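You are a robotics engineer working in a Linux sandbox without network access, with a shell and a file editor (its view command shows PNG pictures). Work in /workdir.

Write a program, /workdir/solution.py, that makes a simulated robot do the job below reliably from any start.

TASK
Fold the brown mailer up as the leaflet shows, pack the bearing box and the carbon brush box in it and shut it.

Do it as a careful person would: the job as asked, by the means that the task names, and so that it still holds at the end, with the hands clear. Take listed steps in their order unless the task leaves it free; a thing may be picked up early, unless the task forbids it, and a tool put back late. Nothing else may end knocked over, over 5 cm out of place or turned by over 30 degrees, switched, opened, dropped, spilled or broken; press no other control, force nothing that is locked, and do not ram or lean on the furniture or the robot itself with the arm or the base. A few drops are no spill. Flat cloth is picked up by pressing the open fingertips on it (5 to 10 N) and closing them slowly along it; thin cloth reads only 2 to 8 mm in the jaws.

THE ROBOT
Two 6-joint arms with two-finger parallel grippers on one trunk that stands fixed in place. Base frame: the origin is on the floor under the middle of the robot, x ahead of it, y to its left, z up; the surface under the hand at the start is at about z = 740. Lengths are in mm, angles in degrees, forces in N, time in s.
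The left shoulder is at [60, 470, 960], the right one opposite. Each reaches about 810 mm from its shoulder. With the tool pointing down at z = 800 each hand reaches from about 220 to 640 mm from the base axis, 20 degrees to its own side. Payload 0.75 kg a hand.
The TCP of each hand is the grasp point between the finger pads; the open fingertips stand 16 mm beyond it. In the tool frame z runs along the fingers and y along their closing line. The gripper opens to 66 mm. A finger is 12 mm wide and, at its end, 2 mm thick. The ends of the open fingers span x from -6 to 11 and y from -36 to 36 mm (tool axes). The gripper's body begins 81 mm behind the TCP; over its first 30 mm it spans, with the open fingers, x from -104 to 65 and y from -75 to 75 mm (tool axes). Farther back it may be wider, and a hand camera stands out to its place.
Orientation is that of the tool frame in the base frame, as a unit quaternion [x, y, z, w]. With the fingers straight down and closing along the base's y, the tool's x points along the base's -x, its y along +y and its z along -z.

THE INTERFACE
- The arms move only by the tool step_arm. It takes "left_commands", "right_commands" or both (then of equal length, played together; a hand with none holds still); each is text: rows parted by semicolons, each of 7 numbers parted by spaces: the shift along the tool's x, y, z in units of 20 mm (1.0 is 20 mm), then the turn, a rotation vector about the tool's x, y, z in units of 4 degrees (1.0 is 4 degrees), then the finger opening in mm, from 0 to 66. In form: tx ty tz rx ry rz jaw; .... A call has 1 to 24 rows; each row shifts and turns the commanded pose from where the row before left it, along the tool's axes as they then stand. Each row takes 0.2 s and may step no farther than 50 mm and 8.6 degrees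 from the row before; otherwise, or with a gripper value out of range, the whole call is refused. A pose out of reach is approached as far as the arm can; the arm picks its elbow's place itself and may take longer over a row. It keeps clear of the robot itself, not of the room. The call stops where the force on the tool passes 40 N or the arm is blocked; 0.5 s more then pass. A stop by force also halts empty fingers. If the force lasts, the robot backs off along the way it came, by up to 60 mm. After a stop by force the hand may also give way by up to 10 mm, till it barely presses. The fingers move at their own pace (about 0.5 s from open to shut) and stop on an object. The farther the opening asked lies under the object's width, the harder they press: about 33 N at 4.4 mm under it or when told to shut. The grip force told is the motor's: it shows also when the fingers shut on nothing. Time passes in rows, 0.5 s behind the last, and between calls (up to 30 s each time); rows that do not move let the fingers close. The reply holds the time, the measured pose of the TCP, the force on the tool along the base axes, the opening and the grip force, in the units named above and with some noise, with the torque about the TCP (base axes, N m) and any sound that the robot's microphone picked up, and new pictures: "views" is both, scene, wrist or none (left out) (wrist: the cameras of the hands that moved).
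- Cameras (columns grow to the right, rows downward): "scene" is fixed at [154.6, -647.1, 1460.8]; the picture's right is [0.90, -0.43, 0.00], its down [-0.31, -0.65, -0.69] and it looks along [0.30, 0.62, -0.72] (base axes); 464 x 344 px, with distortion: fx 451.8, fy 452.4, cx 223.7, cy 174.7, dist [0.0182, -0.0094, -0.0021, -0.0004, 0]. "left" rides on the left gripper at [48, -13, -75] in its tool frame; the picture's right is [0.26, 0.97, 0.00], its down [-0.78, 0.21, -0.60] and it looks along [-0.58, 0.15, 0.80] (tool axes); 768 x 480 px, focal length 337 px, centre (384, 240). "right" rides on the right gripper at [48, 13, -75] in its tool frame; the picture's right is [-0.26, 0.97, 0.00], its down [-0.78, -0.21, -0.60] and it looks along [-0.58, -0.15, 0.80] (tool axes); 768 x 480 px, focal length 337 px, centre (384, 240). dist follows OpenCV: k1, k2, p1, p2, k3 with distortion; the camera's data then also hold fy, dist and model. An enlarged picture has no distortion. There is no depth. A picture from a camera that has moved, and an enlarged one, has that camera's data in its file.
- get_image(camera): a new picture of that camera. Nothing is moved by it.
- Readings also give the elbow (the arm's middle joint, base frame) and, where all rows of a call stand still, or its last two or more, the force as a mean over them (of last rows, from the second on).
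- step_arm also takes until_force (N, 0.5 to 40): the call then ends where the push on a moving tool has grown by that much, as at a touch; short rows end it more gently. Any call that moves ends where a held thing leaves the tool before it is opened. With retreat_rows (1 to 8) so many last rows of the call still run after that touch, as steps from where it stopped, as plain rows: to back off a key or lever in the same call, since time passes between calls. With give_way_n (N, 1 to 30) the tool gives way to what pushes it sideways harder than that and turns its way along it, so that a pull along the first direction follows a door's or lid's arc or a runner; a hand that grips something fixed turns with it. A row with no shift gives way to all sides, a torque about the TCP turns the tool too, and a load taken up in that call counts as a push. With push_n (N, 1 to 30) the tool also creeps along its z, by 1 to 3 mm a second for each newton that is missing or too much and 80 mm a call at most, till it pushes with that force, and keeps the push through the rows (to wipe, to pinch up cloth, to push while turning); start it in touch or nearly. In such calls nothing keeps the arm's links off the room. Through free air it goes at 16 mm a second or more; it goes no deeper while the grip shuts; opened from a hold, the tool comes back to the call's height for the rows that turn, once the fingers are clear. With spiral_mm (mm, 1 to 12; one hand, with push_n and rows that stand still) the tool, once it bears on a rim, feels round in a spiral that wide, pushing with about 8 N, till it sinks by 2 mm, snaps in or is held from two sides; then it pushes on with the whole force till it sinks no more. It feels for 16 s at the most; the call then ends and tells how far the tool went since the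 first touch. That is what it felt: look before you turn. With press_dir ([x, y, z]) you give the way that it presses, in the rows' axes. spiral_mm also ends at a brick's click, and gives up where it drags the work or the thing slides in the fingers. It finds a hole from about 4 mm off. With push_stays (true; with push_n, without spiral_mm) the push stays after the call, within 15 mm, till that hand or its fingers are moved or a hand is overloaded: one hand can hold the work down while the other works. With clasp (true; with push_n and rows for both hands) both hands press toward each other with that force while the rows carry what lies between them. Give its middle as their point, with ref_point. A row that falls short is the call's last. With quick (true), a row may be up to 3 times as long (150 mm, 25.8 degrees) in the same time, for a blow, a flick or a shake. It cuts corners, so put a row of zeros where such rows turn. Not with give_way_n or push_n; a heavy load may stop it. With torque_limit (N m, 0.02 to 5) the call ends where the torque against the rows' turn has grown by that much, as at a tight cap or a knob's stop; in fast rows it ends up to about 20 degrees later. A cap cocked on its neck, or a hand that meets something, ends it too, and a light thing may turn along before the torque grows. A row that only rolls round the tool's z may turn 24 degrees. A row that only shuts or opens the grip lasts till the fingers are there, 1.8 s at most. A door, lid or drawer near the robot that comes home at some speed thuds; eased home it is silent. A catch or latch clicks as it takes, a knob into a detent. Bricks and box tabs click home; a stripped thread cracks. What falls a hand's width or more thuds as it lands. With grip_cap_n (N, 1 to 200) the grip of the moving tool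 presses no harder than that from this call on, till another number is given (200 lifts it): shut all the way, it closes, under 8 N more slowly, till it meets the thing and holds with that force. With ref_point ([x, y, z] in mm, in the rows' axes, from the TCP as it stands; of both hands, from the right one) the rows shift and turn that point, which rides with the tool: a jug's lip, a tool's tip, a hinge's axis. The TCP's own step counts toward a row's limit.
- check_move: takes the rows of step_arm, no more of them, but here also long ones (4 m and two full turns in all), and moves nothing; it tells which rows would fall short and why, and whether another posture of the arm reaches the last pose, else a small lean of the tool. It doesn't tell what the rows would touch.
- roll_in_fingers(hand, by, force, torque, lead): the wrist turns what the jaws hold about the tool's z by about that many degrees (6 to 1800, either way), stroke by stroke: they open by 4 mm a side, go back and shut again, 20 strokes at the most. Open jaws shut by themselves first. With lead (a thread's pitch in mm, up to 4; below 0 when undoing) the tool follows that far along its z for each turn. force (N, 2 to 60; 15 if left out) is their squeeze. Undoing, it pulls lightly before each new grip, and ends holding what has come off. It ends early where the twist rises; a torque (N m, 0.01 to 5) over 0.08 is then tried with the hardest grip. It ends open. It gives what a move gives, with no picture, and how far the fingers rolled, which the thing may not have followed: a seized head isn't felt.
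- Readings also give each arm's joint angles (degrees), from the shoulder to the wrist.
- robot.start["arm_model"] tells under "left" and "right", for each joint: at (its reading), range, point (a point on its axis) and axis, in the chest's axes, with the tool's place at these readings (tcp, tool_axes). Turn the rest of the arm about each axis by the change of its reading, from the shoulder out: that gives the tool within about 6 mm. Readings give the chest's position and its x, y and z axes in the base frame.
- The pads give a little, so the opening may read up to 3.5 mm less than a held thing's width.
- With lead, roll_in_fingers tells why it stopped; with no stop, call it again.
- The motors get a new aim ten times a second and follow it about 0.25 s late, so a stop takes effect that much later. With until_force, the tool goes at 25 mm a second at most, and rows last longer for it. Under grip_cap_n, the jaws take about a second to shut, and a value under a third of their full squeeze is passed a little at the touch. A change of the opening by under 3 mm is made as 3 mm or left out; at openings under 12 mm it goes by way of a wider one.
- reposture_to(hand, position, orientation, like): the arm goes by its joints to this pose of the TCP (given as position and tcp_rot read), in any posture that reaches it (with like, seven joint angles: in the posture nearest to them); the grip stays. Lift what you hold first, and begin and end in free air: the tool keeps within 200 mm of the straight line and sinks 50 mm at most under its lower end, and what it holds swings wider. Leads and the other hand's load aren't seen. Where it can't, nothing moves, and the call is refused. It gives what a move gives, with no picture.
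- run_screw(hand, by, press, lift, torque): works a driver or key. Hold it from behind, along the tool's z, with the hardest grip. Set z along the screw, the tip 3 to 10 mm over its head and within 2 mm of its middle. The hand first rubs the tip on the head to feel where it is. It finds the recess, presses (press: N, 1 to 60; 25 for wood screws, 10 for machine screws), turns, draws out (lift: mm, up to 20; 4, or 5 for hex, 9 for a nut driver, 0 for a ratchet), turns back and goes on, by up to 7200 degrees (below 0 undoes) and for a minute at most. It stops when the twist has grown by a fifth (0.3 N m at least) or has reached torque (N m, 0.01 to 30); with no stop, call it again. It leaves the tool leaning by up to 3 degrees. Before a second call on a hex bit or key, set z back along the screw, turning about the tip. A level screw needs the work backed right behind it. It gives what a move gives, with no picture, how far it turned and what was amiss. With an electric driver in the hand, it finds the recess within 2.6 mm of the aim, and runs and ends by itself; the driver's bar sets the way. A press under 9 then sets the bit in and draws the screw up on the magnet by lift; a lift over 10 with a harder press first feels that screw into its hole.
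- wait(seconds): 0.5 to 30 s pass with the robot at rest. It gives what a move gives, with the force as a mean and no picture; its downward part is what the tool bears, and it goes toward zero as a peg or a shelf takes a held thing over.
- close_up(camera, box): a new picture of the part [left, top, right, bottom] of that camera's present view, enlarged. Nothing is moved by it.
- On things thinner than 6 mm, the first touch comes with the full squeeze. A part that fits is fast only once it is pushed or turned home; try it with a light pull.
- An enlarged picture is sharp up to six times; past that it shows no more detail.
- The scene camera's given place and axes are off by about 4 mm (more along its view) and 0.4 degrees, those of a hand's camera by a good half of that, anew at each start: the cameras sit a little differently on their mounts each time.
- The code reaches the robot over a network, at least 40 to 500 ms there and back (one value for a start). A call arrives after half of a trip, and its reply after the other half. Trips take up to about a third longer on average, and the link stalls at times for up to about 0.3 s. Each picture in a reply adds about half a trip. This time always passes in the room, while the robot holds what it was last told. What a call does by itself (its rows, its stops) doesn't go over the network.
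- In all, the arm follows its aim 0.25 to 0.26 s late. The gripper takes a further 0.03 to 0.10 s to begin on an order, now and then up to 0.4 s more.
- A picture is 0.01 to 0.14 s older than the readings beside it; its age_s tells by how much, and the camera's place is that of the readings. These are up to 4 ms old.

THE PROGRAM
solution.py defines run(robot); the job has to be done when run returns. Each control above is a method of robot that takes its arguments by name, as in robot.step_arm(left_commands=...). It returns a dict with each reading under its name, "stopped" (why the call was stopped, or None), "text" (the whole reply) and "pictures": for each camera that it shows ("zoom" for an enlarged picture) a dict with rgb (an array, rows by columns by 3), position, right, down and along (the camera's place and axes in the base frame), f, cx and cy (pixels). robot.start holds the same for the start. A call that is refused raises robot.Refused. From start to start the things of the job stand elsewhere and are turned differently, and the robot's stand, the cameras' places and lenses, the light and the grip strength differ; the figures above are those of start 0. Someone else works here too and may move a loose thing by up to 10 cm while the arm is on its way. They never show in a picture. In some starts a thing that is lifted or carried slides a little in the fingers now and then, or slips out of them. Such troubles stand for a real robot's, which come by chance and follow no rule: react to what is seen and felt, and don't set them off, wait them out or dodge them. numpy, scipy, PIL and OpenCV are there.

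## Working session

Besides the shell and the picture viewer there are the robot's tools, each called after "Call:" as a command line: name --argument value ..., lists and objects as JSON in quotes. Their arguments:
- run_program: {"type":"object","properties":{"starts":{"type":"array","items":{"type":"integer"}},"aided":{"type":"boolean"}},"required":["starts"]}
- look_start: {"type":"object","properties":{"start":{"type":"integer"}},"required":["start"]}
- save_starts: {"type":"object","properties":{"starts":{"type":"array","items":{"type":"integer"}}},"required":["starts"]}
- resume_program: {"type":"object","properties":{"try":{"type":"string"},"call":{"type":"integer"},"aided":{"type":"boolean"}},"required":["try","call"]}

Start 0 reads:
time_s: 0.0
left_position: [326.7, 137.2, 1018.2]
left_tcp_rot: [0.001, 1.0, 0.004, -0.003]
left_force: [-0.7, -0.4, -0.3]
left_torque: [-0.02, 0.0, -0.01]
left_grip_width: 66.0
left_finger_force: 0.0
left_joint angles: [51.3, 13.8, 0.0, 79.9, 0.0, 86.9, 51.1]
left_elbow: [141.2, 368.9, 1237.0]
right_position: [321.8, -147.5, 1034.5]
right_tcp_rot: [-0.001, 1.0, -0.005, -0.004]
right_force: [1.0, -0.1, -0.2]
right_torque: [-0.02, 0.0, 0.03]
right_grip_width: 66.0
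right_finger_force: 0.1
right_joint angles: [50.9, 11.5, 0.0, 80.0, 0.0, 89.3, 50.8]
right_elbow: [133.9, -378.0, 1242.2]
chest position: [0.1, -0.1, 960.0]
chest axes: [[1.0, 0.0, 0.0], [0.0, 1.0, 0.0], [0.0, 0.0, 1.0]]
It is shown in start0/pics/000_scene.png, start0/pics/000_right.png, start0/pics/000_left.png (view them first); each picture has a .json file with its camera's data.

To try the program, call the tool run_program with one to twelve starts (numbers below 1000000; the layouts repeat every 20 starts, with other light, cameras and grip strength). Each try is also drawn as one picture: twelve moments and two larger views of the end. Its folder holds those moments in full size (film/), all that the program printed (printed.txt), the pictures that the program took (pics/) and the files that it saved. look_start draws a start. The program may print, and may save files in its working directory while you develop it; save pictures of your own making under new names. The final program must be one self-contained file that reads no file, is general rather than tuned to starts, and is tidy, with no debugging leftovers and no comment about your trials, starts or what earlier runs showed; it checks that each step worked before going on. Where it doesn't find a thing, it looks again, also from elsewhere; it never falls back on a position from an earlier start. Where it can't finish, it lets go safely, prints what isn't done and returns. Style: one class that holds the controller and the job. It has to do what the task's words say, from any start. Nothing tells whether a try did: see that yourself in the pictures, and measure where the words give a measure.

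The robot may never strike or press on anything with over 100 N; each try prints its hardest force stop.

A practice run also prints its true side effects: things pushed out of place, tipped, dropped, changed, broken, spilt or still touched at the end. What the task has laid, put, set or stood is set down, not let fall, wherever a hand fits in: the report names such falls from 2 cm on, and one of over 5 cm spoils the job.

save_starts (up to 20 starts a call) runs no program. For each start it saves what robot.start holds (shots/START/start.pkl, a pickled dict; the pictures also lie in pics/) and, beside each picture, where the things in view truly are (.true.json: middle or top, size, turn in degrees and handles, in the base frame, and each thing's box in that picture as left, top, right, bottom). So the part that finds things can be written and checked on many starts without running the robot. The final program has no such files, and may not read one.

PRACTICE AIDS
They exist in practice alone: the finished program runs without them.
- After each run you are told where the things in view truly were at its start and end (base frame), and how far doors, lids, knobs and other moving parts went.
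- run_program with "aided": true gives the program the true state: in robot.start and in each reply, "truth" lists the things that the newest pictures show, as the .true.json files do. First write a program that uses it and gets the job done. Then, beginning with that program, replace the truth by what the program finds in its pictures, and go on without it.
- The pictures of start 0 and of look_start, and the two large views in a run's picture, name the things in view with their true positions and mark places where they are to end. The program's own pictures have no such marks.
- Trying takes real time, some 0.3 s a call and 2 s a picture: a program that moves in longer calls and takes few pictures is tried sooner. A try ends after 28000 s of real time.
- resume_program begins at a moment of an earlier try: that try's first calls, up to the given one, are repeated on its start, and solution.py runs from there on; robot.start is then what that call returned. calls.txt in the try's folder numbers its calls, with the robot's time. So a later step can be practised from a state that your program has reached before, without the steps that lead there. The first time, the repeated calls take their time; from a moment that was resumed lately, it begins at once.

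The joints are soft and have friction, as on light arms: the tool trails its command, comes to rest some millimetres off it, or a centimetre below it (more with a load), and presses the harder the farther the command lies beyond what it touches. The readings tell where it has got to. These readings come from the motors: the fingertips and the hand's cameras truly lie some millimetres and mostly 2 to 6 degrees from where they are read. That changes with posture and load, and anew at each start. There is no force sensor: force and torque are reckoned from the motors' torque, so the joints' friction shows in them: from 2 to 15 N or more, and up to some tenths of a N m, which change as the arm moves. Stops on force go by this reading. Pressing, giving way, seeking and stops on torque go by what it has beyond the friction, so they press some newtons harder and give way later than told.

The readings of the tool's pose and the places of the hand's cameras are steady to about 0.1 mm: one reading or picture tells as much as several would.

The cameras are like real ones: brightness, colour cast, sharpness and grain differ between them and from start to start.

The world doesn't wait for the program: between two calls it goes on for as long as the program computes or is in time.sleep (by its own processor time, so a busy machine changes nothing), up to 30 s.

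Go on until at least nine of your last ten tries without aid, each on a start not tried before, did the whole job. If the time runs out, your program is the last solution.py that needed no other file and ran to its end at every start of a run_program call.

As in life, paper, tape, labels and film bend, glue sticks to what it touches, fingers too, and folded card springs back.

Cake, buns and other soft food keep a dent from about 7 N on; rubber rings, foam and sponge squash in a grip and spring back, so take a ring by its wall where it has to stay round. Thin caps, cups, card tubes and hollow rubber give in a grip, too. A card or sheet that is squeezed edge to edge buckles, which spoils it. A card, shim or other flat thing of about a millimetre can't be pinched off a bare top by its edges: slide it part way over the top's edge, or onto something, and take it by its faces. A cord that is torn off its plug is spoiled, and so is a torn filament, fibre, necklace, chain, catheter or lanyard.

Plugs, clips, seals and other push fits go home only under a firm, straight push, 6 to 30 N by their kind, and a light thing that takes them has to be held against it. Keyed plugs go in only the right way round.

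```bash
cd /workdir; ls -laR . | head -60; cat start0/pics/*.json; nproc; free -g; python3 -c "import cv2, scipy, numpy; print(cv2.__version__, scipy.__version__, numpy.__version__)"
```

```text
.:
total 16
drwxr-xr-x  4 agent agent 4096 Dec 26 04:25 .
drwxr-xr-x 22 root  root  4096 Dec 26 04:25 ..
drwxr-xr-x  2 agent agent 4096 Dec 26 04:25 pics
drwxr-xr-x  3 agent agent 4096 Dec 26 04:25 start0

./pics:
total 8
drwxr-xr-x 2 agent agent 4096 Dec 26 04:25 .
drwxr-xr-x 4 agent agent 4096 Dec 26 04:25 ..

./start0:
total 12
drwxr-xr-x 3 agent agent 4096 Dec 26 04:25 .
drwxr-xr-x 4 agent agent 4096 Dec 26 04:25 ..
drwxr-xr-x 2 agent agent 4096 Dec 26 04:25 pics

./start0/pics:
total 1288
drwxr-xr-x 2 agent agent   4096 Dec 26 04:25 .
drwxr-xr-x 3 agent agent   4096 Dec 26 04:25 ..
-rw-r--r-- 1 agent agent    196 Jan  1  1970 000_left.json
-rw-r--r-- 1 agent agent 524105 Jan  1  1970 000_left.png
-rw-r--r-- 1 agent agent    198 Jan  1  1970 000_right.json
-rw-r--r-- 1 agent agent 507279 Jan  1  1970 000_right.png
-rw-r--r-- 1 agent agent    276 Jan  1  1970 000_scene.json
-rw-r--r-- 1 agent agent 265418 Jan  1  1970 000_scene.png
{"position": [279.4, 123.6, 1092.7], "right": [-0.2542, 0.9671, 0.0087], "down": [0.7795, 0.1995, 0.5938], "along": [0.5725, 0.1577, -0.8046], "f": 337.0, "cx": 384.0, "cy": 240.0, "age_s": 0.025}{"position": [275.1, -133.4, 1109.3], "right": [0.2538, 0.9672, -0.0119], "down": [0.7805, -0.1976, 0.5932], "along": [0.5713, -0.1597, -0.805], "f": 337.0, "cx": 384.0, "cy": 240.0, "age_s": 0.041}{"position": [154.6, -647.1, 1460.8], "right": [0.9035, -0.4286, 0.0], "down": [-0.3095, -0.6524, -0.6918], "along": [0.2965, 0.625, -0.7221], "f": 451.8, "cx": 223.7, "cy": 174.7, "fy": 452.4, "dist": [0.0182, -0.0094, -0.0021, -0.0004, 0], "model": "radial", "age_s":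 0.015}2
               total        used        free      shared  buff/cache   available
Mem:               3           0           3           0           0           3
Swap:              0           0           0
4.12.0 1.16.1 2.3.5
```

View /workdir/start0/pics/000_scene.png

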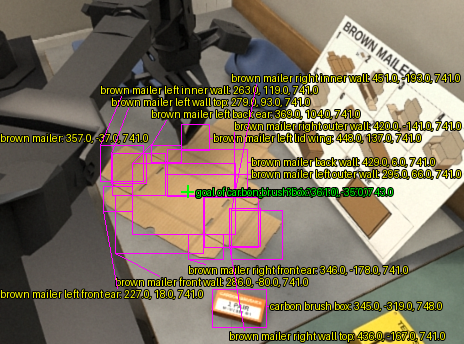

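View /workdir/start0/pics/000_right.png

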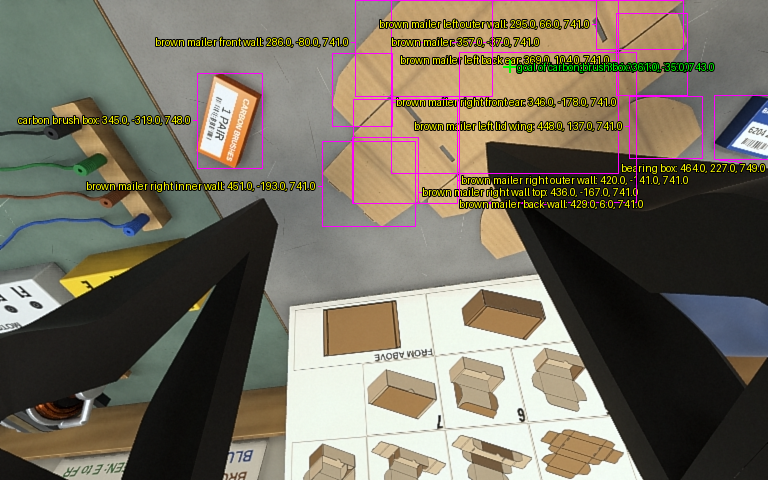

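View /workdir/start0/pics/000_left.png

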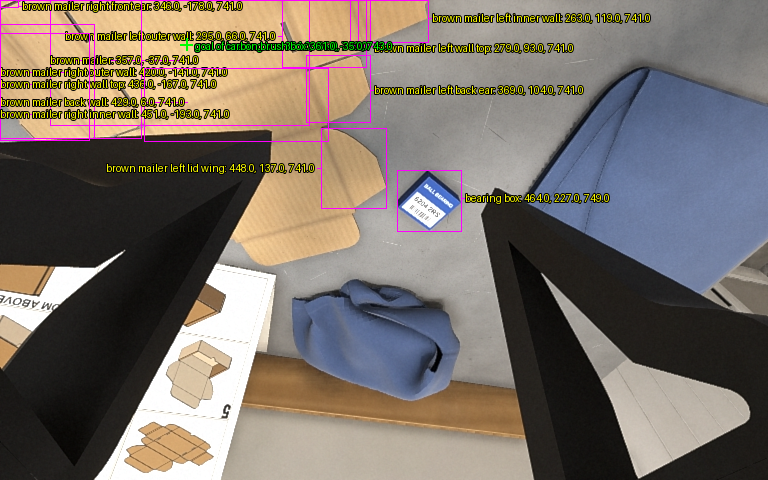

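Call:
save_starts --starts '[0,1,2,3,4,5,6,7,8,9,10,11,12,13,14,15,16,17,18,19]'

```text
shots/0: start.pkl, pics/000_scene.true.json, pics/000_right.true.json, pics/000_left.true.json
shots/1: start.pkl, pics/000_scene.true.json, pics/000_right.true.json, pics/000_left.true.json
shots/2: start.pkl, pics/000_scene.true.json, pics/000_right.true.json, pics/000_left.true.json
shots/3: start.pkl, pics/000_scene.true.json, pics/000_right.true.json, pics/000_left.true.json
shots/4: start.pkl, pics/000_scene.true.json, pics/000_right.true.json, pics/000_left.true.json
shots/5: start.pkl, pics/000_scene.true.json, pics/000_right.true.json, pics/000_left.true.json
shots/6: start.pkl, pics/000_scene.true.json, pics/000_right.true.json, pics/000_left.true.json
shots/7: start.pkl, pics/000_scene.true.json, pics/000_right.true.json, pics/000_left.true.json
shots/8: start.pkl, pics/000_scene.true.json, pics/000_right.true.json, pics/000_left.true.json
shots/9: start.pkl, pics/000_scene.true.json, pics/000_right.true.json, pics/000_left.true.json
shots/10: start.pkl, pics/000_scene.true.json, pics/000_right.true.json, pics/000_left.true.json
shots/11: start.pkl, pics/000_scene.true.json, pics/000_right.true.json, pics/000_left.true.json
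shots/12: start.pkl, pics/000_scene.true.json, pics/000_right.true.json, pics/000_left.true.json
shots/13: start.pkl, pics/000_scene.true.json, pics/000_right.true.json, pics/000_left.true.json
shots/14: start.pkl, pics/000_scene.true.json, pics/000_right.true.json, pics/000_left.true.json
shots/15: start.pkl, pics/000_scene.true.json, pics/000_right.true.json, pics/000_left.true.json
shots/16: start.pkl, pics/000_scene.true.json, pics/000_right.true.json, pics/000_left.true.json
shots/17: start.pkl, pics/000_scene.true.json, pics/000_right.true.json, pics/000_left.true.json
shots/18: start.pkl, pics/000_scene.true.json, pics/000_right.true.json, pics/000_left.true.json
shots/19: start.pkl, pics/000_scene.true.json, pics/000_right.true.json, pics/000_left.true.json
```

```bash
cd /workdir; ls -R shots | head -30; cat shots/0/pics/*scene*.true.json
```

```text
shots:
0
1
10
11
12
13
14
15
16
17
18
19
2
3
4
5
6
7
8
9

shots/0:
pics
start.pkl

shots/0/pics:
000_left.json
000_left.png
000_left.true.json
{"time_s": 0.0, "things": [{"name": "brown mailer", "centre": [357.0, -37.0, 741.0], "size": [186.0, 113.0, 3.0], "yaw": -59.0, "tilt": 0, "foot_top_z": [740.0, 743.0], "box": [132, 163, 235, 234]}, {"name": "bearing box", "centre": [464.0, 227.0, 749.0], "size": [52.0, 52.0, 18.0], "yaw": 65.0, "tilt": 0, "foot_top_z": [740.0, 758.0]}, {"name": "brown mailer inside", "top": [361.0, -35.0, 743.0], "size": [142.0, 86.0], "yaw": -59.0}, {"name": "carbon brush box", "centre": [345.0, -319.0, 748.0], "size": [85.0, 42.0, 17.0], "yaw": -41.0, "tilt": 0, "foot_top_z": [740.0, 757.0], "box": [212, 289, 266, 327]}, {"name": "brown mailer left back ear", "centre": [369.0, 104.0, 741.0], "handles": [[355.0, 119.0, 741.0]], "moves": "turns", "axis": [0.86, 0.52, 0.0], "pivot": [383.0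, 84.0, 741.0], "now": 0.0, "shut_open": [90.0, 0.0], "box": [151, 145, 181, 162]}, {"name": "brown mailer left wall top", "centre": [279.0, 93.0, 741.0], "moves": "turns", "axis": [0.86, 0.52, 0.0], "pivot": [281.0, 90.0, 741.0], "now": 0.0, "shut_open": [90.0, 0.0], "box": [111, 153, 146, 183]}, {"name": "brown mailer left inner wall", "centre": [263.0, 119.0, 741.0], "handles": [[253.0, 135.0, 741.0]], "moves": "turns", "axis": [0.86, 0.52, 0.0], "pivot": [277.0, 96.0, 741.0], "now": 0.0, "shut_open": [90.0, 0.0], "box": [100, 145, 143, 181]}, {"name": "brown mailer left outer wall", "centre": [295.0, 66.0, 741.0], "moves": "turns", "axis": [0.86, 0.52, 0.0], "pivot": [309.0, 43.0, 741.0], "now": -0.0, "shut_open": [90.0, 0.0], "box": [112, 153, 165, 195]}, {"name": "brown mailer right front ear", "centre": [346.0, -178.0, 741.0], "handles": [[359.0, -193.0, 741.0]], "moves": "turns", "axis": [-0.86, -0.52, 0.0], "pivot": [331.0, -158.0, 741.0], "now": -0.0, "shut_open": [90.0, 0.0], "box": [188, 234, 223, 259]}, {"name": "brown mailer left lid wing", "centre": [448.0, 137.0, 741.0], "handles": [[449.0, 158.0, 741.0]], "moves": "turns", "axis": [0.86, 0.52, 0.0], "pivot": [456.0, 118.0, 741.0], "now": 0.0, "shut_open": [90.0, 0.0], "box": [181, 124, 209, 150]}, {"name": "brown mailer front wall", "centre": [286.0, -80.0, 741.0], "moves": "turns", "axis": [-0.52, 0.86, 0.0], "pivot": [309.0, -66.0, 741.0], "now": 0.0, "shut_open": [90.0, 0.0], "box": [115, 195, 203, 253]}, {"name": "brown mailer right outer wall", "centre": [420.0, -141.0, 741.0], "moves": "turns", "axis": [-0.86, -0.52, 0.0], "pivot": [405.0, -117.0, 741.0], "now": -0.0, "shut_open": [90.0, 0.0], "box": [204, 197, 258, 247]}, {"name": "brown mailer right wall top", "centre": [436.0, -167.0, 741.0], "moves":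 "turns", "axis": [-0.86, -0.52, 0.0], "pivot": [434.0, -164.0, 741.0], "now": 0.0, "shut_open": [90.0, 0.0], "box": [229, 208, 260, 246]}, {"name": "brown mailer left front ear", "centre": [227.0, 18.0, 741.0], "handles": [[220.0, 37.0, 741.0]], "moves": "turns", "axis": [0.86, 0.52, 0.0], "pivot": [238.0, -4.0, 741.0], "now": -0.0, "shut_open": [90.0, 0.0], "box": [103, 186, 132, 211]}, {"name": "brown mailer back wall", "centre": [429.0, 6.0, 741.0], "moves": "turns", "axis": [0.52, -0.86, 0.0], "pivot": [406.0, -8.0, 741.0], "now": -0.0, "shut_open": [90.0, 0.0], "box": [167, 149, 247, 196]}, {"name": "brown mailer right inner wall", "centre": [451.0, -193.0, 741.0], "handles": [[461.0, -210.0, 741.0]], "moves": "turns", "axis": [-0.86, -0.52, 0.0], "pivot": [437.0, -170.0, 741.0], "now": 0.0, "shut_open": [90.0, 0.0], "box": [231, 210, 282, 259]}]}
```

```bash
cd /workdir; mkdir -p tools view; cat > tools/a1.py <<'E'
import json,pickle,glob
import numpy as np
s=pickle.load(open('shots/0/start.pkl','rb'))
for k,v in s.items():
    if k!='pictures': print(k,':',v)
print({k:list(v.keys()) for k,v in s['pictures'].items()})
for i in range(20):
    T={}
    for f in glob.glob(f'shots/{i}/pics/*.true.json'):
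        for t in json.load(open(f))['things']: T[t['name']]=t
    print(i, len(T))
    for n in ['brown mailer','brown mailer inside','bearing box','carbon brush box']:
        if n in T: print('   ',n,T[n].get('centre',T[n].get('top')),T[n]['size'],T[n]['yaw'])
    print('   ',[n for n in T if not n.startswith('brown') and n not in('bearing box','carbon brush box')])
E
python3 tools/a1.py
```

```text
stopped : None
text : time_s: 0.0
left_position: [326.7, 137.2, 1018.2]
left_tcp_rot: [0.001, 1.0, 0.004, -0.003]
left_force: [-0.7, -0.4, -0.3]
left_torque: [-0.02, 0.0, -0.01]
left_grip_width: 66.0
left_finger_force: 0.0
left_joint angles: [51.3, 13.8, 0.0, 79.9, 0.0, 86.9, 51.1]
left_elbow: [141.2, 368.9, 1237.0]
right_position: [321.8, -147.5, 1034.5]
right_tcp_rot: [-0.001, 1.0, -0.005, -0.004]
right_force: [1.0, -0.1, -0.2]
right_torque: [-0.02, 0.0, 0.03]
right_grip_width: 66.0
right_finger_force: 0.1
right_joint angles: [50.9, 11.5, 0.0, 80.0, 0.0, 89.3, 50.8]
right_elbow: [133.9, -378.0, 1242.2]
chest position: [0.1, -0.1, 960.0]
chest axes: [[1.0, 0.0, 0.0], [0.0, 1.0, 0.0], [0.0, 0.0, 1.0]]
time_s : 0.0
left_position : [326.7, 137.2, 1018.2]
left_tcp_rot : [0.001, 1.0, 0.004, -0.003]
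left_force : [-0.7, -0.4, -0.3]
left_torque : [-0.02, 0.0, -0.01]
left_grip_width : 66.0
left_finger_force : 0.0
left_joint angles : [51.3, 13.8, 0.0, 79.9, 0.0, 86.9, 51.1]
left_elbow : [141.2, 368.9, 1237.0]
right_position : [321.8, -147.5, 1034.5]
right_tcp_rot : [-0.001, 1.0, -0.005, -0.004]
right_force : [1.0, -0.1, -0.2]
right_torque : [-0.02, 0.0, 0.03]
right_grip_width : 66.0
right_finger_force : 0.1
right_joint angles : [50.9, 11.5, 0.0, 80.0, 0.0, 89.3, 50.8]
right_elbow : [133.9, -378.0, 1242.2]
chest position : [0.1, -0.1, 960.0]
chest axes : [[1.0, 0.0, 0.0], [0.0, 1.0, 0.0], [0.0, 0.0, 1.0]]
arm_model : {'left': {'at': [51.29, 13.77, 0.0, 79.91, 0.05, 86.94, 51.13], 'range': [[-175.0, 175.0], [-104.0, 70.0], [0.0, 0.0], [2.0, 178.0], [-175.0, 175.0], [-105.0, 126.0], [-175.0, 175.0]], 'point': [[60.0, 470.0, -48.0], [60.0, 470.0, 0.0], [60.0, 470.0, 0.0], [140.8, 369.1, 277.2], [265.7, 213.4, 264.3], [328.1, 135.5, 257.9], [327.3, 136.4, 153.2]], 'axis': [[0.0, 0.0, -1.0], [0.7803, 0.6254, 0.0], [0.0, 0.0, 0.0], [0.7803, 0.6254, 0.0], [-0.6242, 0.7787, 0.0643], [0.7802, 0.6255, -0.0008], [0.0075, -0.0081, 0.9999]], 'slides': [False, False, False, False, False, False, False], 'tcp': [326.7, 137.2, 58.2], 'tool_axes': [[-1.0, 0.0019, 0.0068], [0.002, 1.0, 0.008], [-0.0067, 0.0081, -0.9999]]}, 'right': {'at': [50.94, 11.51, 0.0, 79.99, 0.02, 89.27, 50.78], 'range': [[-175.0, 175.0], [-104.0, 70.0], [0.0, 0.0], [2.0, 178.0], [-175.0, 175.0], [-105.0, 126.0], [-175.0, 175.0]], 'point': [[60.0, -470.0, -48.1], [60.0, -470.0, 0.0], [60.0, -470.0, 0.0], [134.5, -378.2, 282.1], [260.5, -223.0, 276.9], [323.5, -145.4, 274.2], [322.6, -146.4, 169.5]], 'axis': [[0.0, 0.0, 1.0], [-0.7764, 0.6302, 0.0], [0.0, 0.0, 0.0], [-0.7764, 0.6302, 0.0], [0.63, 0.7762, -0.0261], [-0.7764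, 0.6302, 0.0003], [-0.0087, -0.0102, -0.9999]], 'slides': [False, False, False, False, False, False, False], 'tcp': [321.8, -147.4, 74.5], 'tool_axes': [[-1.0, -0.0019, 0.0079], [-0.002, 0.9999, -0.0102], [-0.0079, -0.0102, -0.9999]]}}
{'scene': ['position', 'right', 'down', 'along', 'f', 'cx', 'cy', 'fy', 'dist', 'model', 'age_s', 'rgb'], 'right': ['position', 'right', 'down', 'along', 'f', 'cx', 'cy', 'age_s', 'rgb'], 'left': ['position', 'right', 'down', 'along', 'f', 'cx', 'cy', 'age_s', 'rgb']}
0 16
    brown mailer [357.0, -37.0, 741.0] [186.0, 113.0, 3.0] -59.0
    brown mailer inside [361.0, -35.0, 743.0] [142.0, 86.0] -59.0
    bearing box [464.0, 227.0, 749.0] [52.0, 52.0, 18.0] 65.0
    carbon brush box [345.0, -319.0, 748.0] [85.0, 42.0, 17.0] -41.0
    []
1 16
    brown mailer [355.0, 30.0, 741.0] [186.0, 113.0, 3.0] -120.0
    brown mailer inside [358.0, 28.0, 743.0] [142.0, 86.0] -120.0
    bearing box [456.0, 352.0, 749.0] [52.0, 52.0, 18.0] -76.0
    carbon brush box [340.0, -280.0, 748.0] [85.0, 42.0, 17.0] 112.0
    []
2 16
    brown mailer [340.0, -144.0, 741.0] [186.0, 113.0, 3.0] -105.0
    brown mailer inside [344.0, -145.0, 743.0] [142.0, 86.0] -105.0
    bearing box [415.0, 164.0, 749.0] [52.0, 52.0, 18.0] -87.0
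    carbon brush box [417.0, -440.0, 748.0] [85.0, 42.0, 17.0] 177.0
    []
3 16
    brown mailer [400.0, -139.0, 741.0] [186.0, 113.0, 3.0] -92.0
    brown mailer inside [404.0, -139.0, 743.0] [142.0, 86.0] -92.0
    bearing box [515.0, 159.0, 749.0] [52.0, 52.0, 18.0] -105.0
    carbon brush box [510.0, -423.0, 748.0] [85.0, 42.0, 17.0] -62.0
    ['green plug']
4 16
    brown mailer [352.0, 74.0, 741.0] [186.0, 113.0, 3.0] -85.0
    brown mailer inside [356.0, 74.0, 743.0] [142.0, 86.0] -85.0
    bearing box [453.0, 258.0, 749.0] [52.0, 52.0, 18.0] 11.0
    carbon brush box [388.0, -243.0, 748.0] [85.0, 42.0, 17.0] -110.0
    []
5 16
    brown mailer [391.0, -26.0, 741.0] [186.0, 113.0, 3.0] -36.0
    brown mailer inside [394.0, -23.0, 743.0] [142.0, 86.0] -36.0
    bearing box [456.0, 246.0, 749.0] [52.0, 52.0, 18.0] 41.0
    carbon brush box [425.0, -269.0, 748.0] [85.0, 42.0, 17.0] 4.0
    []
6 16
    brown mailer [355.0, -75.0, 741.0] [186.0, 113.0, 3.0] 0.0
    brown mailer inside [355.0, -71.0, 743.0] [142.0, 86.0] 0.0
    bearing box [468.0, 196.0, 749.0] [52.0, 52.0, 18.0] 5.0
    carbon brush box [343.0, -415.0, 748.0] [85.0, 42.0, 17.0] 30.0
    []
7 16
    brown mailer [359.0, -31.0, 741.0] [186.0, 113.0, 3.0] -83.0
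    brown mailer inside [363.0, -31.0, 743.0] [142.0, 86.0] -83.0
    bearing box [389.0, 297.0, 749.0] [52.0, 52.0, 18.0] -65.0
    carbon brush box [466.0, -324.0, 748.0] [85.0, 42.0, 17.0] -35.0
    ['green plug', 'black plug']
8 16
    brown mailer [344.0, 108.0, 741.0] [186.0, 113.0, 3.0] -94.0
    brown mailer inside [348.0, 108.0, 743.0] [142.0, 86.0] -94.0
    bearing box [465.0, 312.0, 749.0] [52.0, 52.0, 18.0] 37.0
    carbon brush box [395.0, -195.0, 748.0] [85.0, 42.0, 17.0] 63.0
    []
9 16
    brown mailer [353.0, -64.0, 741.0] [186.0, 113.0, 3.0] -18.0
    brown mailer inside [354.0, -60.0, 743.0] [142.0, 86.0] -18.0
    bearing box [469.0, 237.0, 749.0] [52.0, 52.0, 18.0] 121.0
    carbon brush box [370.0, -366.0, 748.0] [85.0, 42.0, 17.0] -179.0
    ['green plug']
10 16
    brown mailer [342.0, -133.0, 741.0] [186.0, 113.0, 3.0] -92.0
    brown mailer inside [346.0, -133.0, 743.0] [142.0, 86.0] -92.0
    bearing box [445.0, 123.0, 749.0] [52.0, 52.0, 18.0] -57.0
    carbon brush box [337.0, -419.0, 748.0] [85.0, 42.0, 17.0] -52.0
    ['green plug', 'blue plug', 'black plug']
11 16
    brown mailer [352.0, -30.0, 741.0] [186.0, 113.0, 3.0] -73.0
    brown mailer inside [355.0, -29.0, 743.0] [142.0, 86.0] -73.0
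    bearing box [464.0, 250.0, 749.0] [52.0, 52.0, 18.0] 117.0
    carbon brush box [446.0, -288.0, 748.0] [85.0, 42.0, 17.0] 40.0
    []
12 16
    brown mailer [344.0, 71.0, 741.0] [186.0, 113.0, 3.0] -79.0
    brown mailer inside [348.0, 72.0, 743.0] [142.0, 86.0] -79.0
    bearing box [450.0, 339.0, 749.0] [52.0, 52.0, 18.0] -111.0
    carbon brush box [397.0, -240.0, 748.0] [85.0, 42.0, 17.0] -171.0
    []
13 16
    brown mailer [361.0, -115.0, 741.0] [186.0, 113.0, 3.0] -3.0
    brown mailer inside [362.0, -111.0, 743.0] [142.0, 86.0] -3.0
    bearing box [454.0, 205.0, 749.0] [52.0, 52.0, 18.0] 38.0
    carbon brush box [432.0, -329.0, 748.0] [85.0, 42.0, 17.0] -31.0
    ['blue plug', 'green plug', 'black plug']
14 16
    brown mailer [346.0, -102.0, 741.0] [186.0, 113.0, 3.0] -85.0
    brown mailer inside [350.0, -102.0, 743.0] [142.0, 86.0] -85.0
    bearing box [364.0, 146.0, 749.0] [52.0, 52.0, 18.0] -176.0
    carbon brush box [430.0, -388.0, 748.0] [85.0, 42.0, 17.0] -22.0
    []
15 16
    brown mailer [341.0, -11.0, 741.0] [186.0, 113.0, 3.0] -90.0
    brown mailer inside [345.0, -11.0, 743.0] [142.0, 86.0] -90.0
    bearing box [386.0, 259.0, 749.0] [52.0, 52.0, 18.0] -69.0
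    carbon brush box [439.0, -284.0, 748.0] [85.0, 42.0, 17.0] 115.0
    []
16 16
    brown mailer [341.0, -44.0, 741.0] [186.0, 113.0, 3.0] -72.0
    brown mailer inside [345.0, -42.0, 743.0] [142.0, 86.0] -72.0
    bearing box [415.0, 191.0, 749.0] [52.0, 52.0, 18.0] -134.0
    carbon brush box [347.0, -306.0, 748.0] [85.0, 42.0, 17.0] -176.0
    []
17 16
    brown mailer [345.0, 23.0, 741.0] [186.0, 113.0, 3.0] -87.0
    brown mailer inside [349.0, 24.0, 743.0] [142.0, 86.0] -87.0
    bearing box [443.0, 352.0, 749.0] [52.0, 52.0, 18.0] 171.0
    carbon brush box [431.0, -275.0, 748.0] [85.0, 42.0, 17.0] 22.0
    []
18 16
    brown mailer [348.0, 139.0, 741.0] [186.0, 113.0, 3.0] -93.0
    brown mailer inside [352.0, 139.0, 743.0] [142.0, 86.0] -93.0
    bearing box [470.0, 332.0, 749.0] [52.0, 52.0, 18.0] 39.0
    carbon brush box [353.0, -198.0, 748.0] [85.0, 42.0, 17.0] 93.0
    []
19 16
    brown mailer [344.0, 12.0, 741.0] [186.0, 113.0, 3.0] -86.0
    brown mailer inside [348.0, 12.0, 743.0] [142.0, 86.0] -86.0
    bearing box [393.0, 255.0, 749.0] [52.0, 52.0, 18.0] -58.0
    carbon brush box [459.0, -254.0, 748.0] [85.0, 42.0, 17.0] -146.0
    []
```

```bash
cd /workdir; cat > tools/mont.py <<'E'
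import sys
from PIL import Image, ImageDraw
def mont(files,out,cols,scale=1.0,labels=None):
    ims=[Image.open(f).convert('RGB') if isinstance(f,str) else Image.fromarray(f) for f in files]
    ims=[i.resize((int(i.width*scale),int(i.height*scale)),Image.LANCZOS) for i in ims]
    w=max(i.width for i in ims);h=max(i.height for i in ims)
    rows=(len(ims)+cols-1)//cols
    M=Image.new('RGB',(w*cols,h*rows))
    d=ImageDraw.Draw(M)
    for k,i in enumerate(ims):
        M.paste(i,(k%cols*w,k//cols*h))
        t=labels[k] if labels else (files[k][-28:] if isinstance(files[k],str) else str(k))
        d.rectangle([k%cols*w,k//cols*h,k%cols*w+6*len(t)+4,k//cols*h+12],fill=(0,0,0))
        d.text((k%cols*w+2,k//cols*h),t,fill=(255,255,0))
    M.save(out)
if __name__=='__main__':
    mont(sys.argv[4:],sys.argv[1],int(sys.argv[2]),float(sys.argv[3]))
E
python3 tools/mont.py view/m.png 4 1.0 $(for i in 0 1 2 3 4 5 6 7 8 9 13 18; do echo shots/$i/pics/000_scene.png; done)
```

```text
(no output)
```

View /workdir/view/m.png

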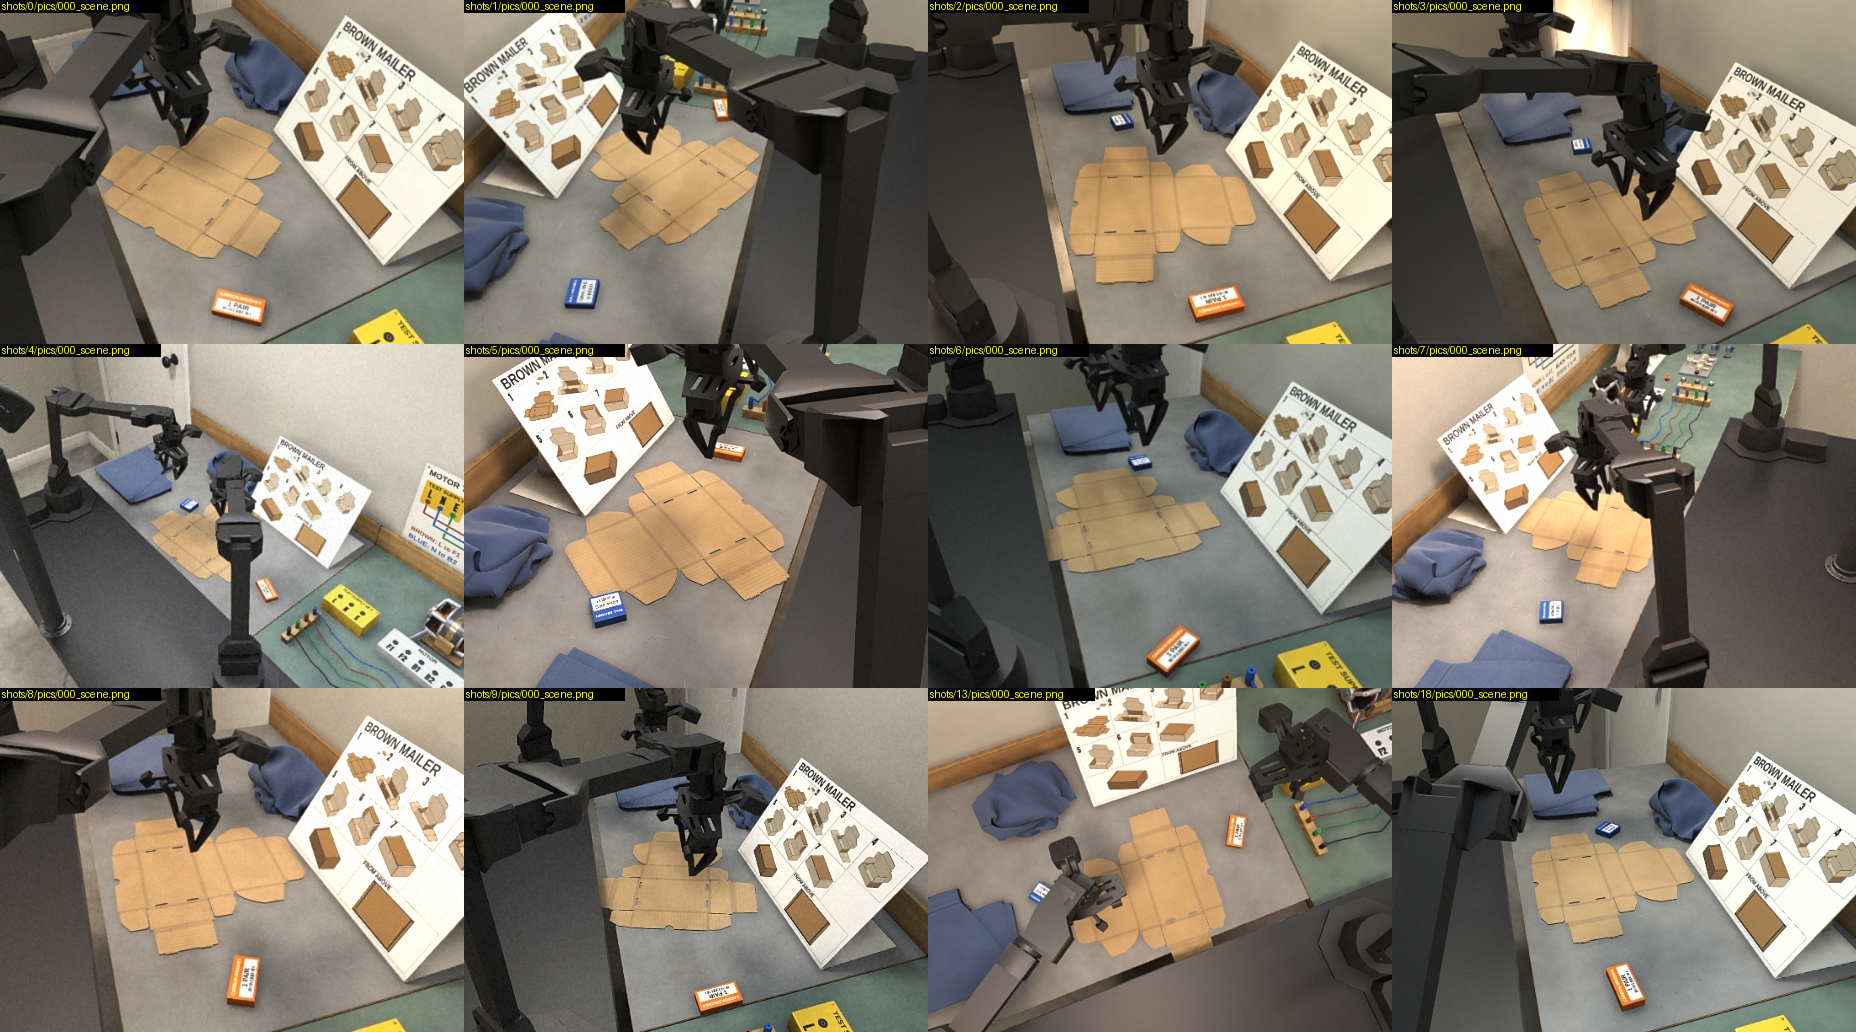

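```bash
cd /workdir; cat > solution.py <<'E'
import numpy as np, json
from PIL import Image
def run(robot):
    print(robot.start.get('truth'))
    print(dir(robot))
    for k,b in enumerate([[270,10,464,270],[300,40,400,130],[370,80,464,180],[285,100,385,190],[330,120,430,240],[90,110,290,270]]):
        r=robot.close_up(camera='scene',box=b)
        print(r['pictures']['zoom']['rgb'].shape, r['text'])
E
```

```text
(no output)
```

Call:
run_program --starts '[0]' --aided true

```text
start 0: the program ran to its end; ended at 1 s after 6 calls; force stops 0; side effects: none; picture: runs/002_start0/film.png
truly, at the start (base frame, mm): brown mailer middle [357.0, -37.0, 741.0], turned -59.0 degrees; bearing box middle [464.0, 227.0, 749.0], turned 65.0 degrees; brown mailer inside top [361.0, -35.0, 743.0], turned -59.0 degrees; carbon brush box middle [345.0, -319.0, 748.0], turned -41.0 degrees; brown mailer left back ear middle [369.0, 104.0, 741.0], turned to 0.0 degrees (shut 90.0, open 0.0); brown mailer left wall top middle [279.0, 93.0, 741.0], turned to 0.0 degrees (shut 90.0, open 0.0); brown mailer left inner wall middle [263.0, 119.0, 741.0], turned to 0.0 degrees (shut 90.0, open 0.0); brown mailer left outer wall middle [295.0, 66.0, 741.0], turned to -0.0 degrees (shut 90.0, open 0.0); brown mailer right front ear middle [346.0, -178.0, 741.0], turned to -0.0 degrees (shut 90.0, open 0.0); brown mailer left lid wing middle [448.0, 137.0, 741.0], turned to 0.0 degrees (shut 90.0, open 0.0); brown mailer front wall middle [286.0, -80.0, 741.0], turned to 0.0 degrees (shut 90.0, open 0.0); brown mailer right outer wall middle [420.0, -141.0, 741.0], turned to -0.0 degrees (shut 90.0, open 0.0); brown mailer right wall top middle [436.0,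 -167.0, 741.0], turned to 0.0 degrees (shut 90.0, open 0.0); brown mailer left front ear middle [227.0, 18.0, 741.0], turned to -0.0 degrees (shut 90.0, open 0.0); brown mailer back wall middle [429.0, 6.0, 741.0], turned to -0.0 degrees (shut 90.0, open 0.0); brown mailer right inner wall middle [451.0, -193.0, 741.0], turned to 0.0 degrees (shut 90.0, open 0.0)
truly, at the end (base frame, mm): brown mailer middle [357.0, -37.0, 741.0], turned -59.0 degrees; bearing box middle [464.0, 227.0, 749.0], turned 65.0 degrees; brown mailer inside top [361.0, -35.0, 743.0], turned -59.0 degrees; carbon brush box middle [345.0, -319.0, 748.0], turned -41.0 degrees; brown mailer left back ear middle [369.0, 104.0, 741.0], turned to 0.0 degrees (shut 90.0, open 0.0); brown mailer left wall top middle [279.0, 93.0, 741.0], turned to 0.0 degrees (shut 90.0, open 0.0); brown mailer left inner wall middle [263.0, 119.0, 741.0], turned to 0.0 degrees (shut 90.0, open 0.0); brown mailer left outer wall middle [295.0, 66.0, 741.0], turned to -0.0 degrees (shut 90.0, open 0.0); brown mailer right front ear middle [346.0, -178.0, 741.0], turned to -0.0 degrees (shut 90.0, open 0.0); brown mailer left lid wing middle [448.0, 137.0, 741.0], turned to 0.0 degrees (shut 90.0, open 0.0); brown mailer front wall middle [286.0, -80.0, 741.0], turned to 0.0 degrees (shut 90.0, open 0.0); brown mailer right outer wall middle [420.0, -141.0, 741.0], turned to -0.0 degrees (shut 90.0, open 0.0); brown mailer right wall top middle [436.0, -167.0, 741.0], turned to 0.0 degrees (shut 90.0, open 0.0); brown mailer left front ear middle [227.0, 18.0, 741.0], turned to -0.0 degrees (shut 90.0, open 0.0); brown mailer back wall middle [429.0, 6.0, 741.0], turned to -0.0 degrees (shut 90.0, open 0.0); brown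 mailer right inner wall middle [451.0, -193.0, 741.0], turned to 0.0 degrees (shut 90.0, open 0.0)
truly, parts that move: brown mailer left back ear turns from 90 (shut) to 0 (open) degrees: 0 at the start, 0 to 0 on the way, 0 at the end; brown mailer left wall top turns from 90 (shut) to 0 (open) degrees: 0 at the start, 0 to 0 on the way, 0 at the end; brown mailer left inner wall turns from 90 (shut) to 0 (open) degrees: 0 at the start, 0 to 0 on the way, 0 at the end; brown mailer left outer wall turns from 90 (shut) to 0 (open) degrees: -0 at the start, -0 to -0 on the way, -0 at the end; brown mailer right front ear turns from 90 (shut) to 0 (open) degrees: -0 at the start, -0 to -0 on the way, -0 at the end; brown mailer left lid wing turns from 90 (shut) to 0 (open) degrees: 0 at the start, 0 to 0 on the way, 0 at the end; brown mailer front wall turns from 90 (shut) to 0 (open) degrees: 0 at the start, 0 to 0 on the way, 0 at the end; brown mailer right outer wall turns from 90 (shut) to 0 (open) degrees: -0 at the start, -0 to -0 on the way, -0 at the end
[90.0, 0.0]}, {'name': 'brown mailer right front ear', 'centre': [346.0, -178.0, 741.0], 'handles': [[359.0, -193.0, 741.0]], 'moves': 'turns', 'axis': [-0.86, -0.52, 0.0], 'pivot': [331.0, -158.0, 741.0], 'now': -0.0, 'shut_open': [90.0, 0.0]}, {'name': 'brown mailer left lid wing', 'centre': [448.0, 137.0, 741.0], 'handles': [[449.0, 158.0, 741.0]], 'moves': 'turns', 'axis': [0.86, 0.52, 0.0], 'pivot': [456.0, 118.0, 741.0], 'now': 0.0, 'shut_open': [90.0, 0.0]}, {'name': 'brown mailer front wall', 'centre': [286.0, -80.0, 741.0], 'moves': 'turns', 'axis': [-0.52, 0.86, 0.0], 'pivot': [309.0, -66.0, 741.0], 'now': 0.0, 'shut_open': [90.0, 0.0]}, {'name': 'brown mailer right outer wall', 'centre': [420.0,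 -141.0, 741.0], 'moves': 'turns', 'axis': [-0.86, -0.52, 0.0], 'pivot': [405.0, -117.0, 741.0], 'now': -0.0, 'shut_open': [90.0, 0.0]}, {'name': 'brown mailer right wall top', 'centre': [436.0, -167.0, 741.0], 'moves': 'turns', 'axis': [-0.86, -0.52, 0.0], 'pivot': [434.0, -164.0, 741.0], 'now': 0.0, 'shut_open': [90.0, 0.0]}, {'name': 'brown mailer left front ear', 'centre': [227.0, 18.0, 741.0], 'handles': [[220.0, 37.0, 741.0]], 'moves': 'turns', 'axis': [0.86, 0.52, 0.0], 'pivot': [238.0, -4.0, 741.0], 'now': -0.0, 'shut_open': [90.0, 0.0]}, {'name': 'brown mailer back wall', 'centre': [429.0, 6.0, 741.0], 'moves': 'turns', 'axis': [0.52, -0.86, 0.0], 'pivot': [406.0, -8.0, 741.0], 'now': -0.0, 'shut_open': [90.0, 0.0]}, {'name': 'brown mailer right inner wall', 'centre': [451.0, -193.0, 741.0], 'handles': [[461.0, -210.0, 741.0]], 'moves': 'turns', 'axis': [-0.86, -0.52, 0.0], 'pivot': [437.0, -170.0, 741.0], 'now': 0.0, 'shut_open': [90.0, 0.0]}]
['Refused', '__class__', '__delattr__', '__dict__', '__dir__', '__doc__', '__eq__', '__firstlineno__', '__format__', '__ge__', '__getattr__', '__getattribute__', '__getstate__', '__gt__', '__hash__', '__init__', '__init_subclass__', '__le__', '__lt__', '__module__', '__ne__', '__new__', '__reduce__', '__reduce_ex__', '__repr__', '__setattr__', '__sizeof__', '__static_attributes__', '__str__', '__subclasshook__', '__weakref__', '_answer', '_n', 'start']
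(348, 464, 3) 1.34 times; it has an f, cx and cy of its own
(348, 464, 3) 3.88 times; it has an f, cx and cy of its own
(348, 464, 3) 3.49 times; it has an f, cx and cy of its own
(348, 464, 3) 3.87 times; it has an f, cx and cy of its own
(348, 464, 3) 2.91 times; it has an f, cx and cy of its own
(348, 464, 3) 2.18 times; it has an f, cx and cy of its own
```

```bash
cd /workdir; ls -R runs | head -50; cat runs/002_start0/calls.txt; python3 tools/mont.py view/m.png 3 1.3 runs/002_start0/pics/*zoom*.png
```

```text
runs:
002_start0

runs/002_start0:
calls.txt
film
film.png
pics
printed.txt
solution.py

runs/002_start0/film:
00_0s.png
01_0s.png
02_0s.png
03_0s.png
04_0s.png
05_0s.png
06_1s.png
07_1s.png
08_1s.png
09_1s.png
10_1s.png
11_1s.png

runs/002_start0/pics:
000_left.json
000_left.png
000_right.json
000_right.png
000_scene.json
000_scene.png
001_zoom.json
001_zoom.png
002_zoom.json
002_zoom.png
003_zoom.json
003_zoom.png
004_zoom.json
004_zoom.png
005_zoom.json
005_zoom.png
006_zoom.json
006_zoom.png
1 0.1 s close_up
2 0.2 s close_up
3 0.4 s close_up
4 0.6 s close_up
5 0.7 s close_up
6 0.9 s close_up
```

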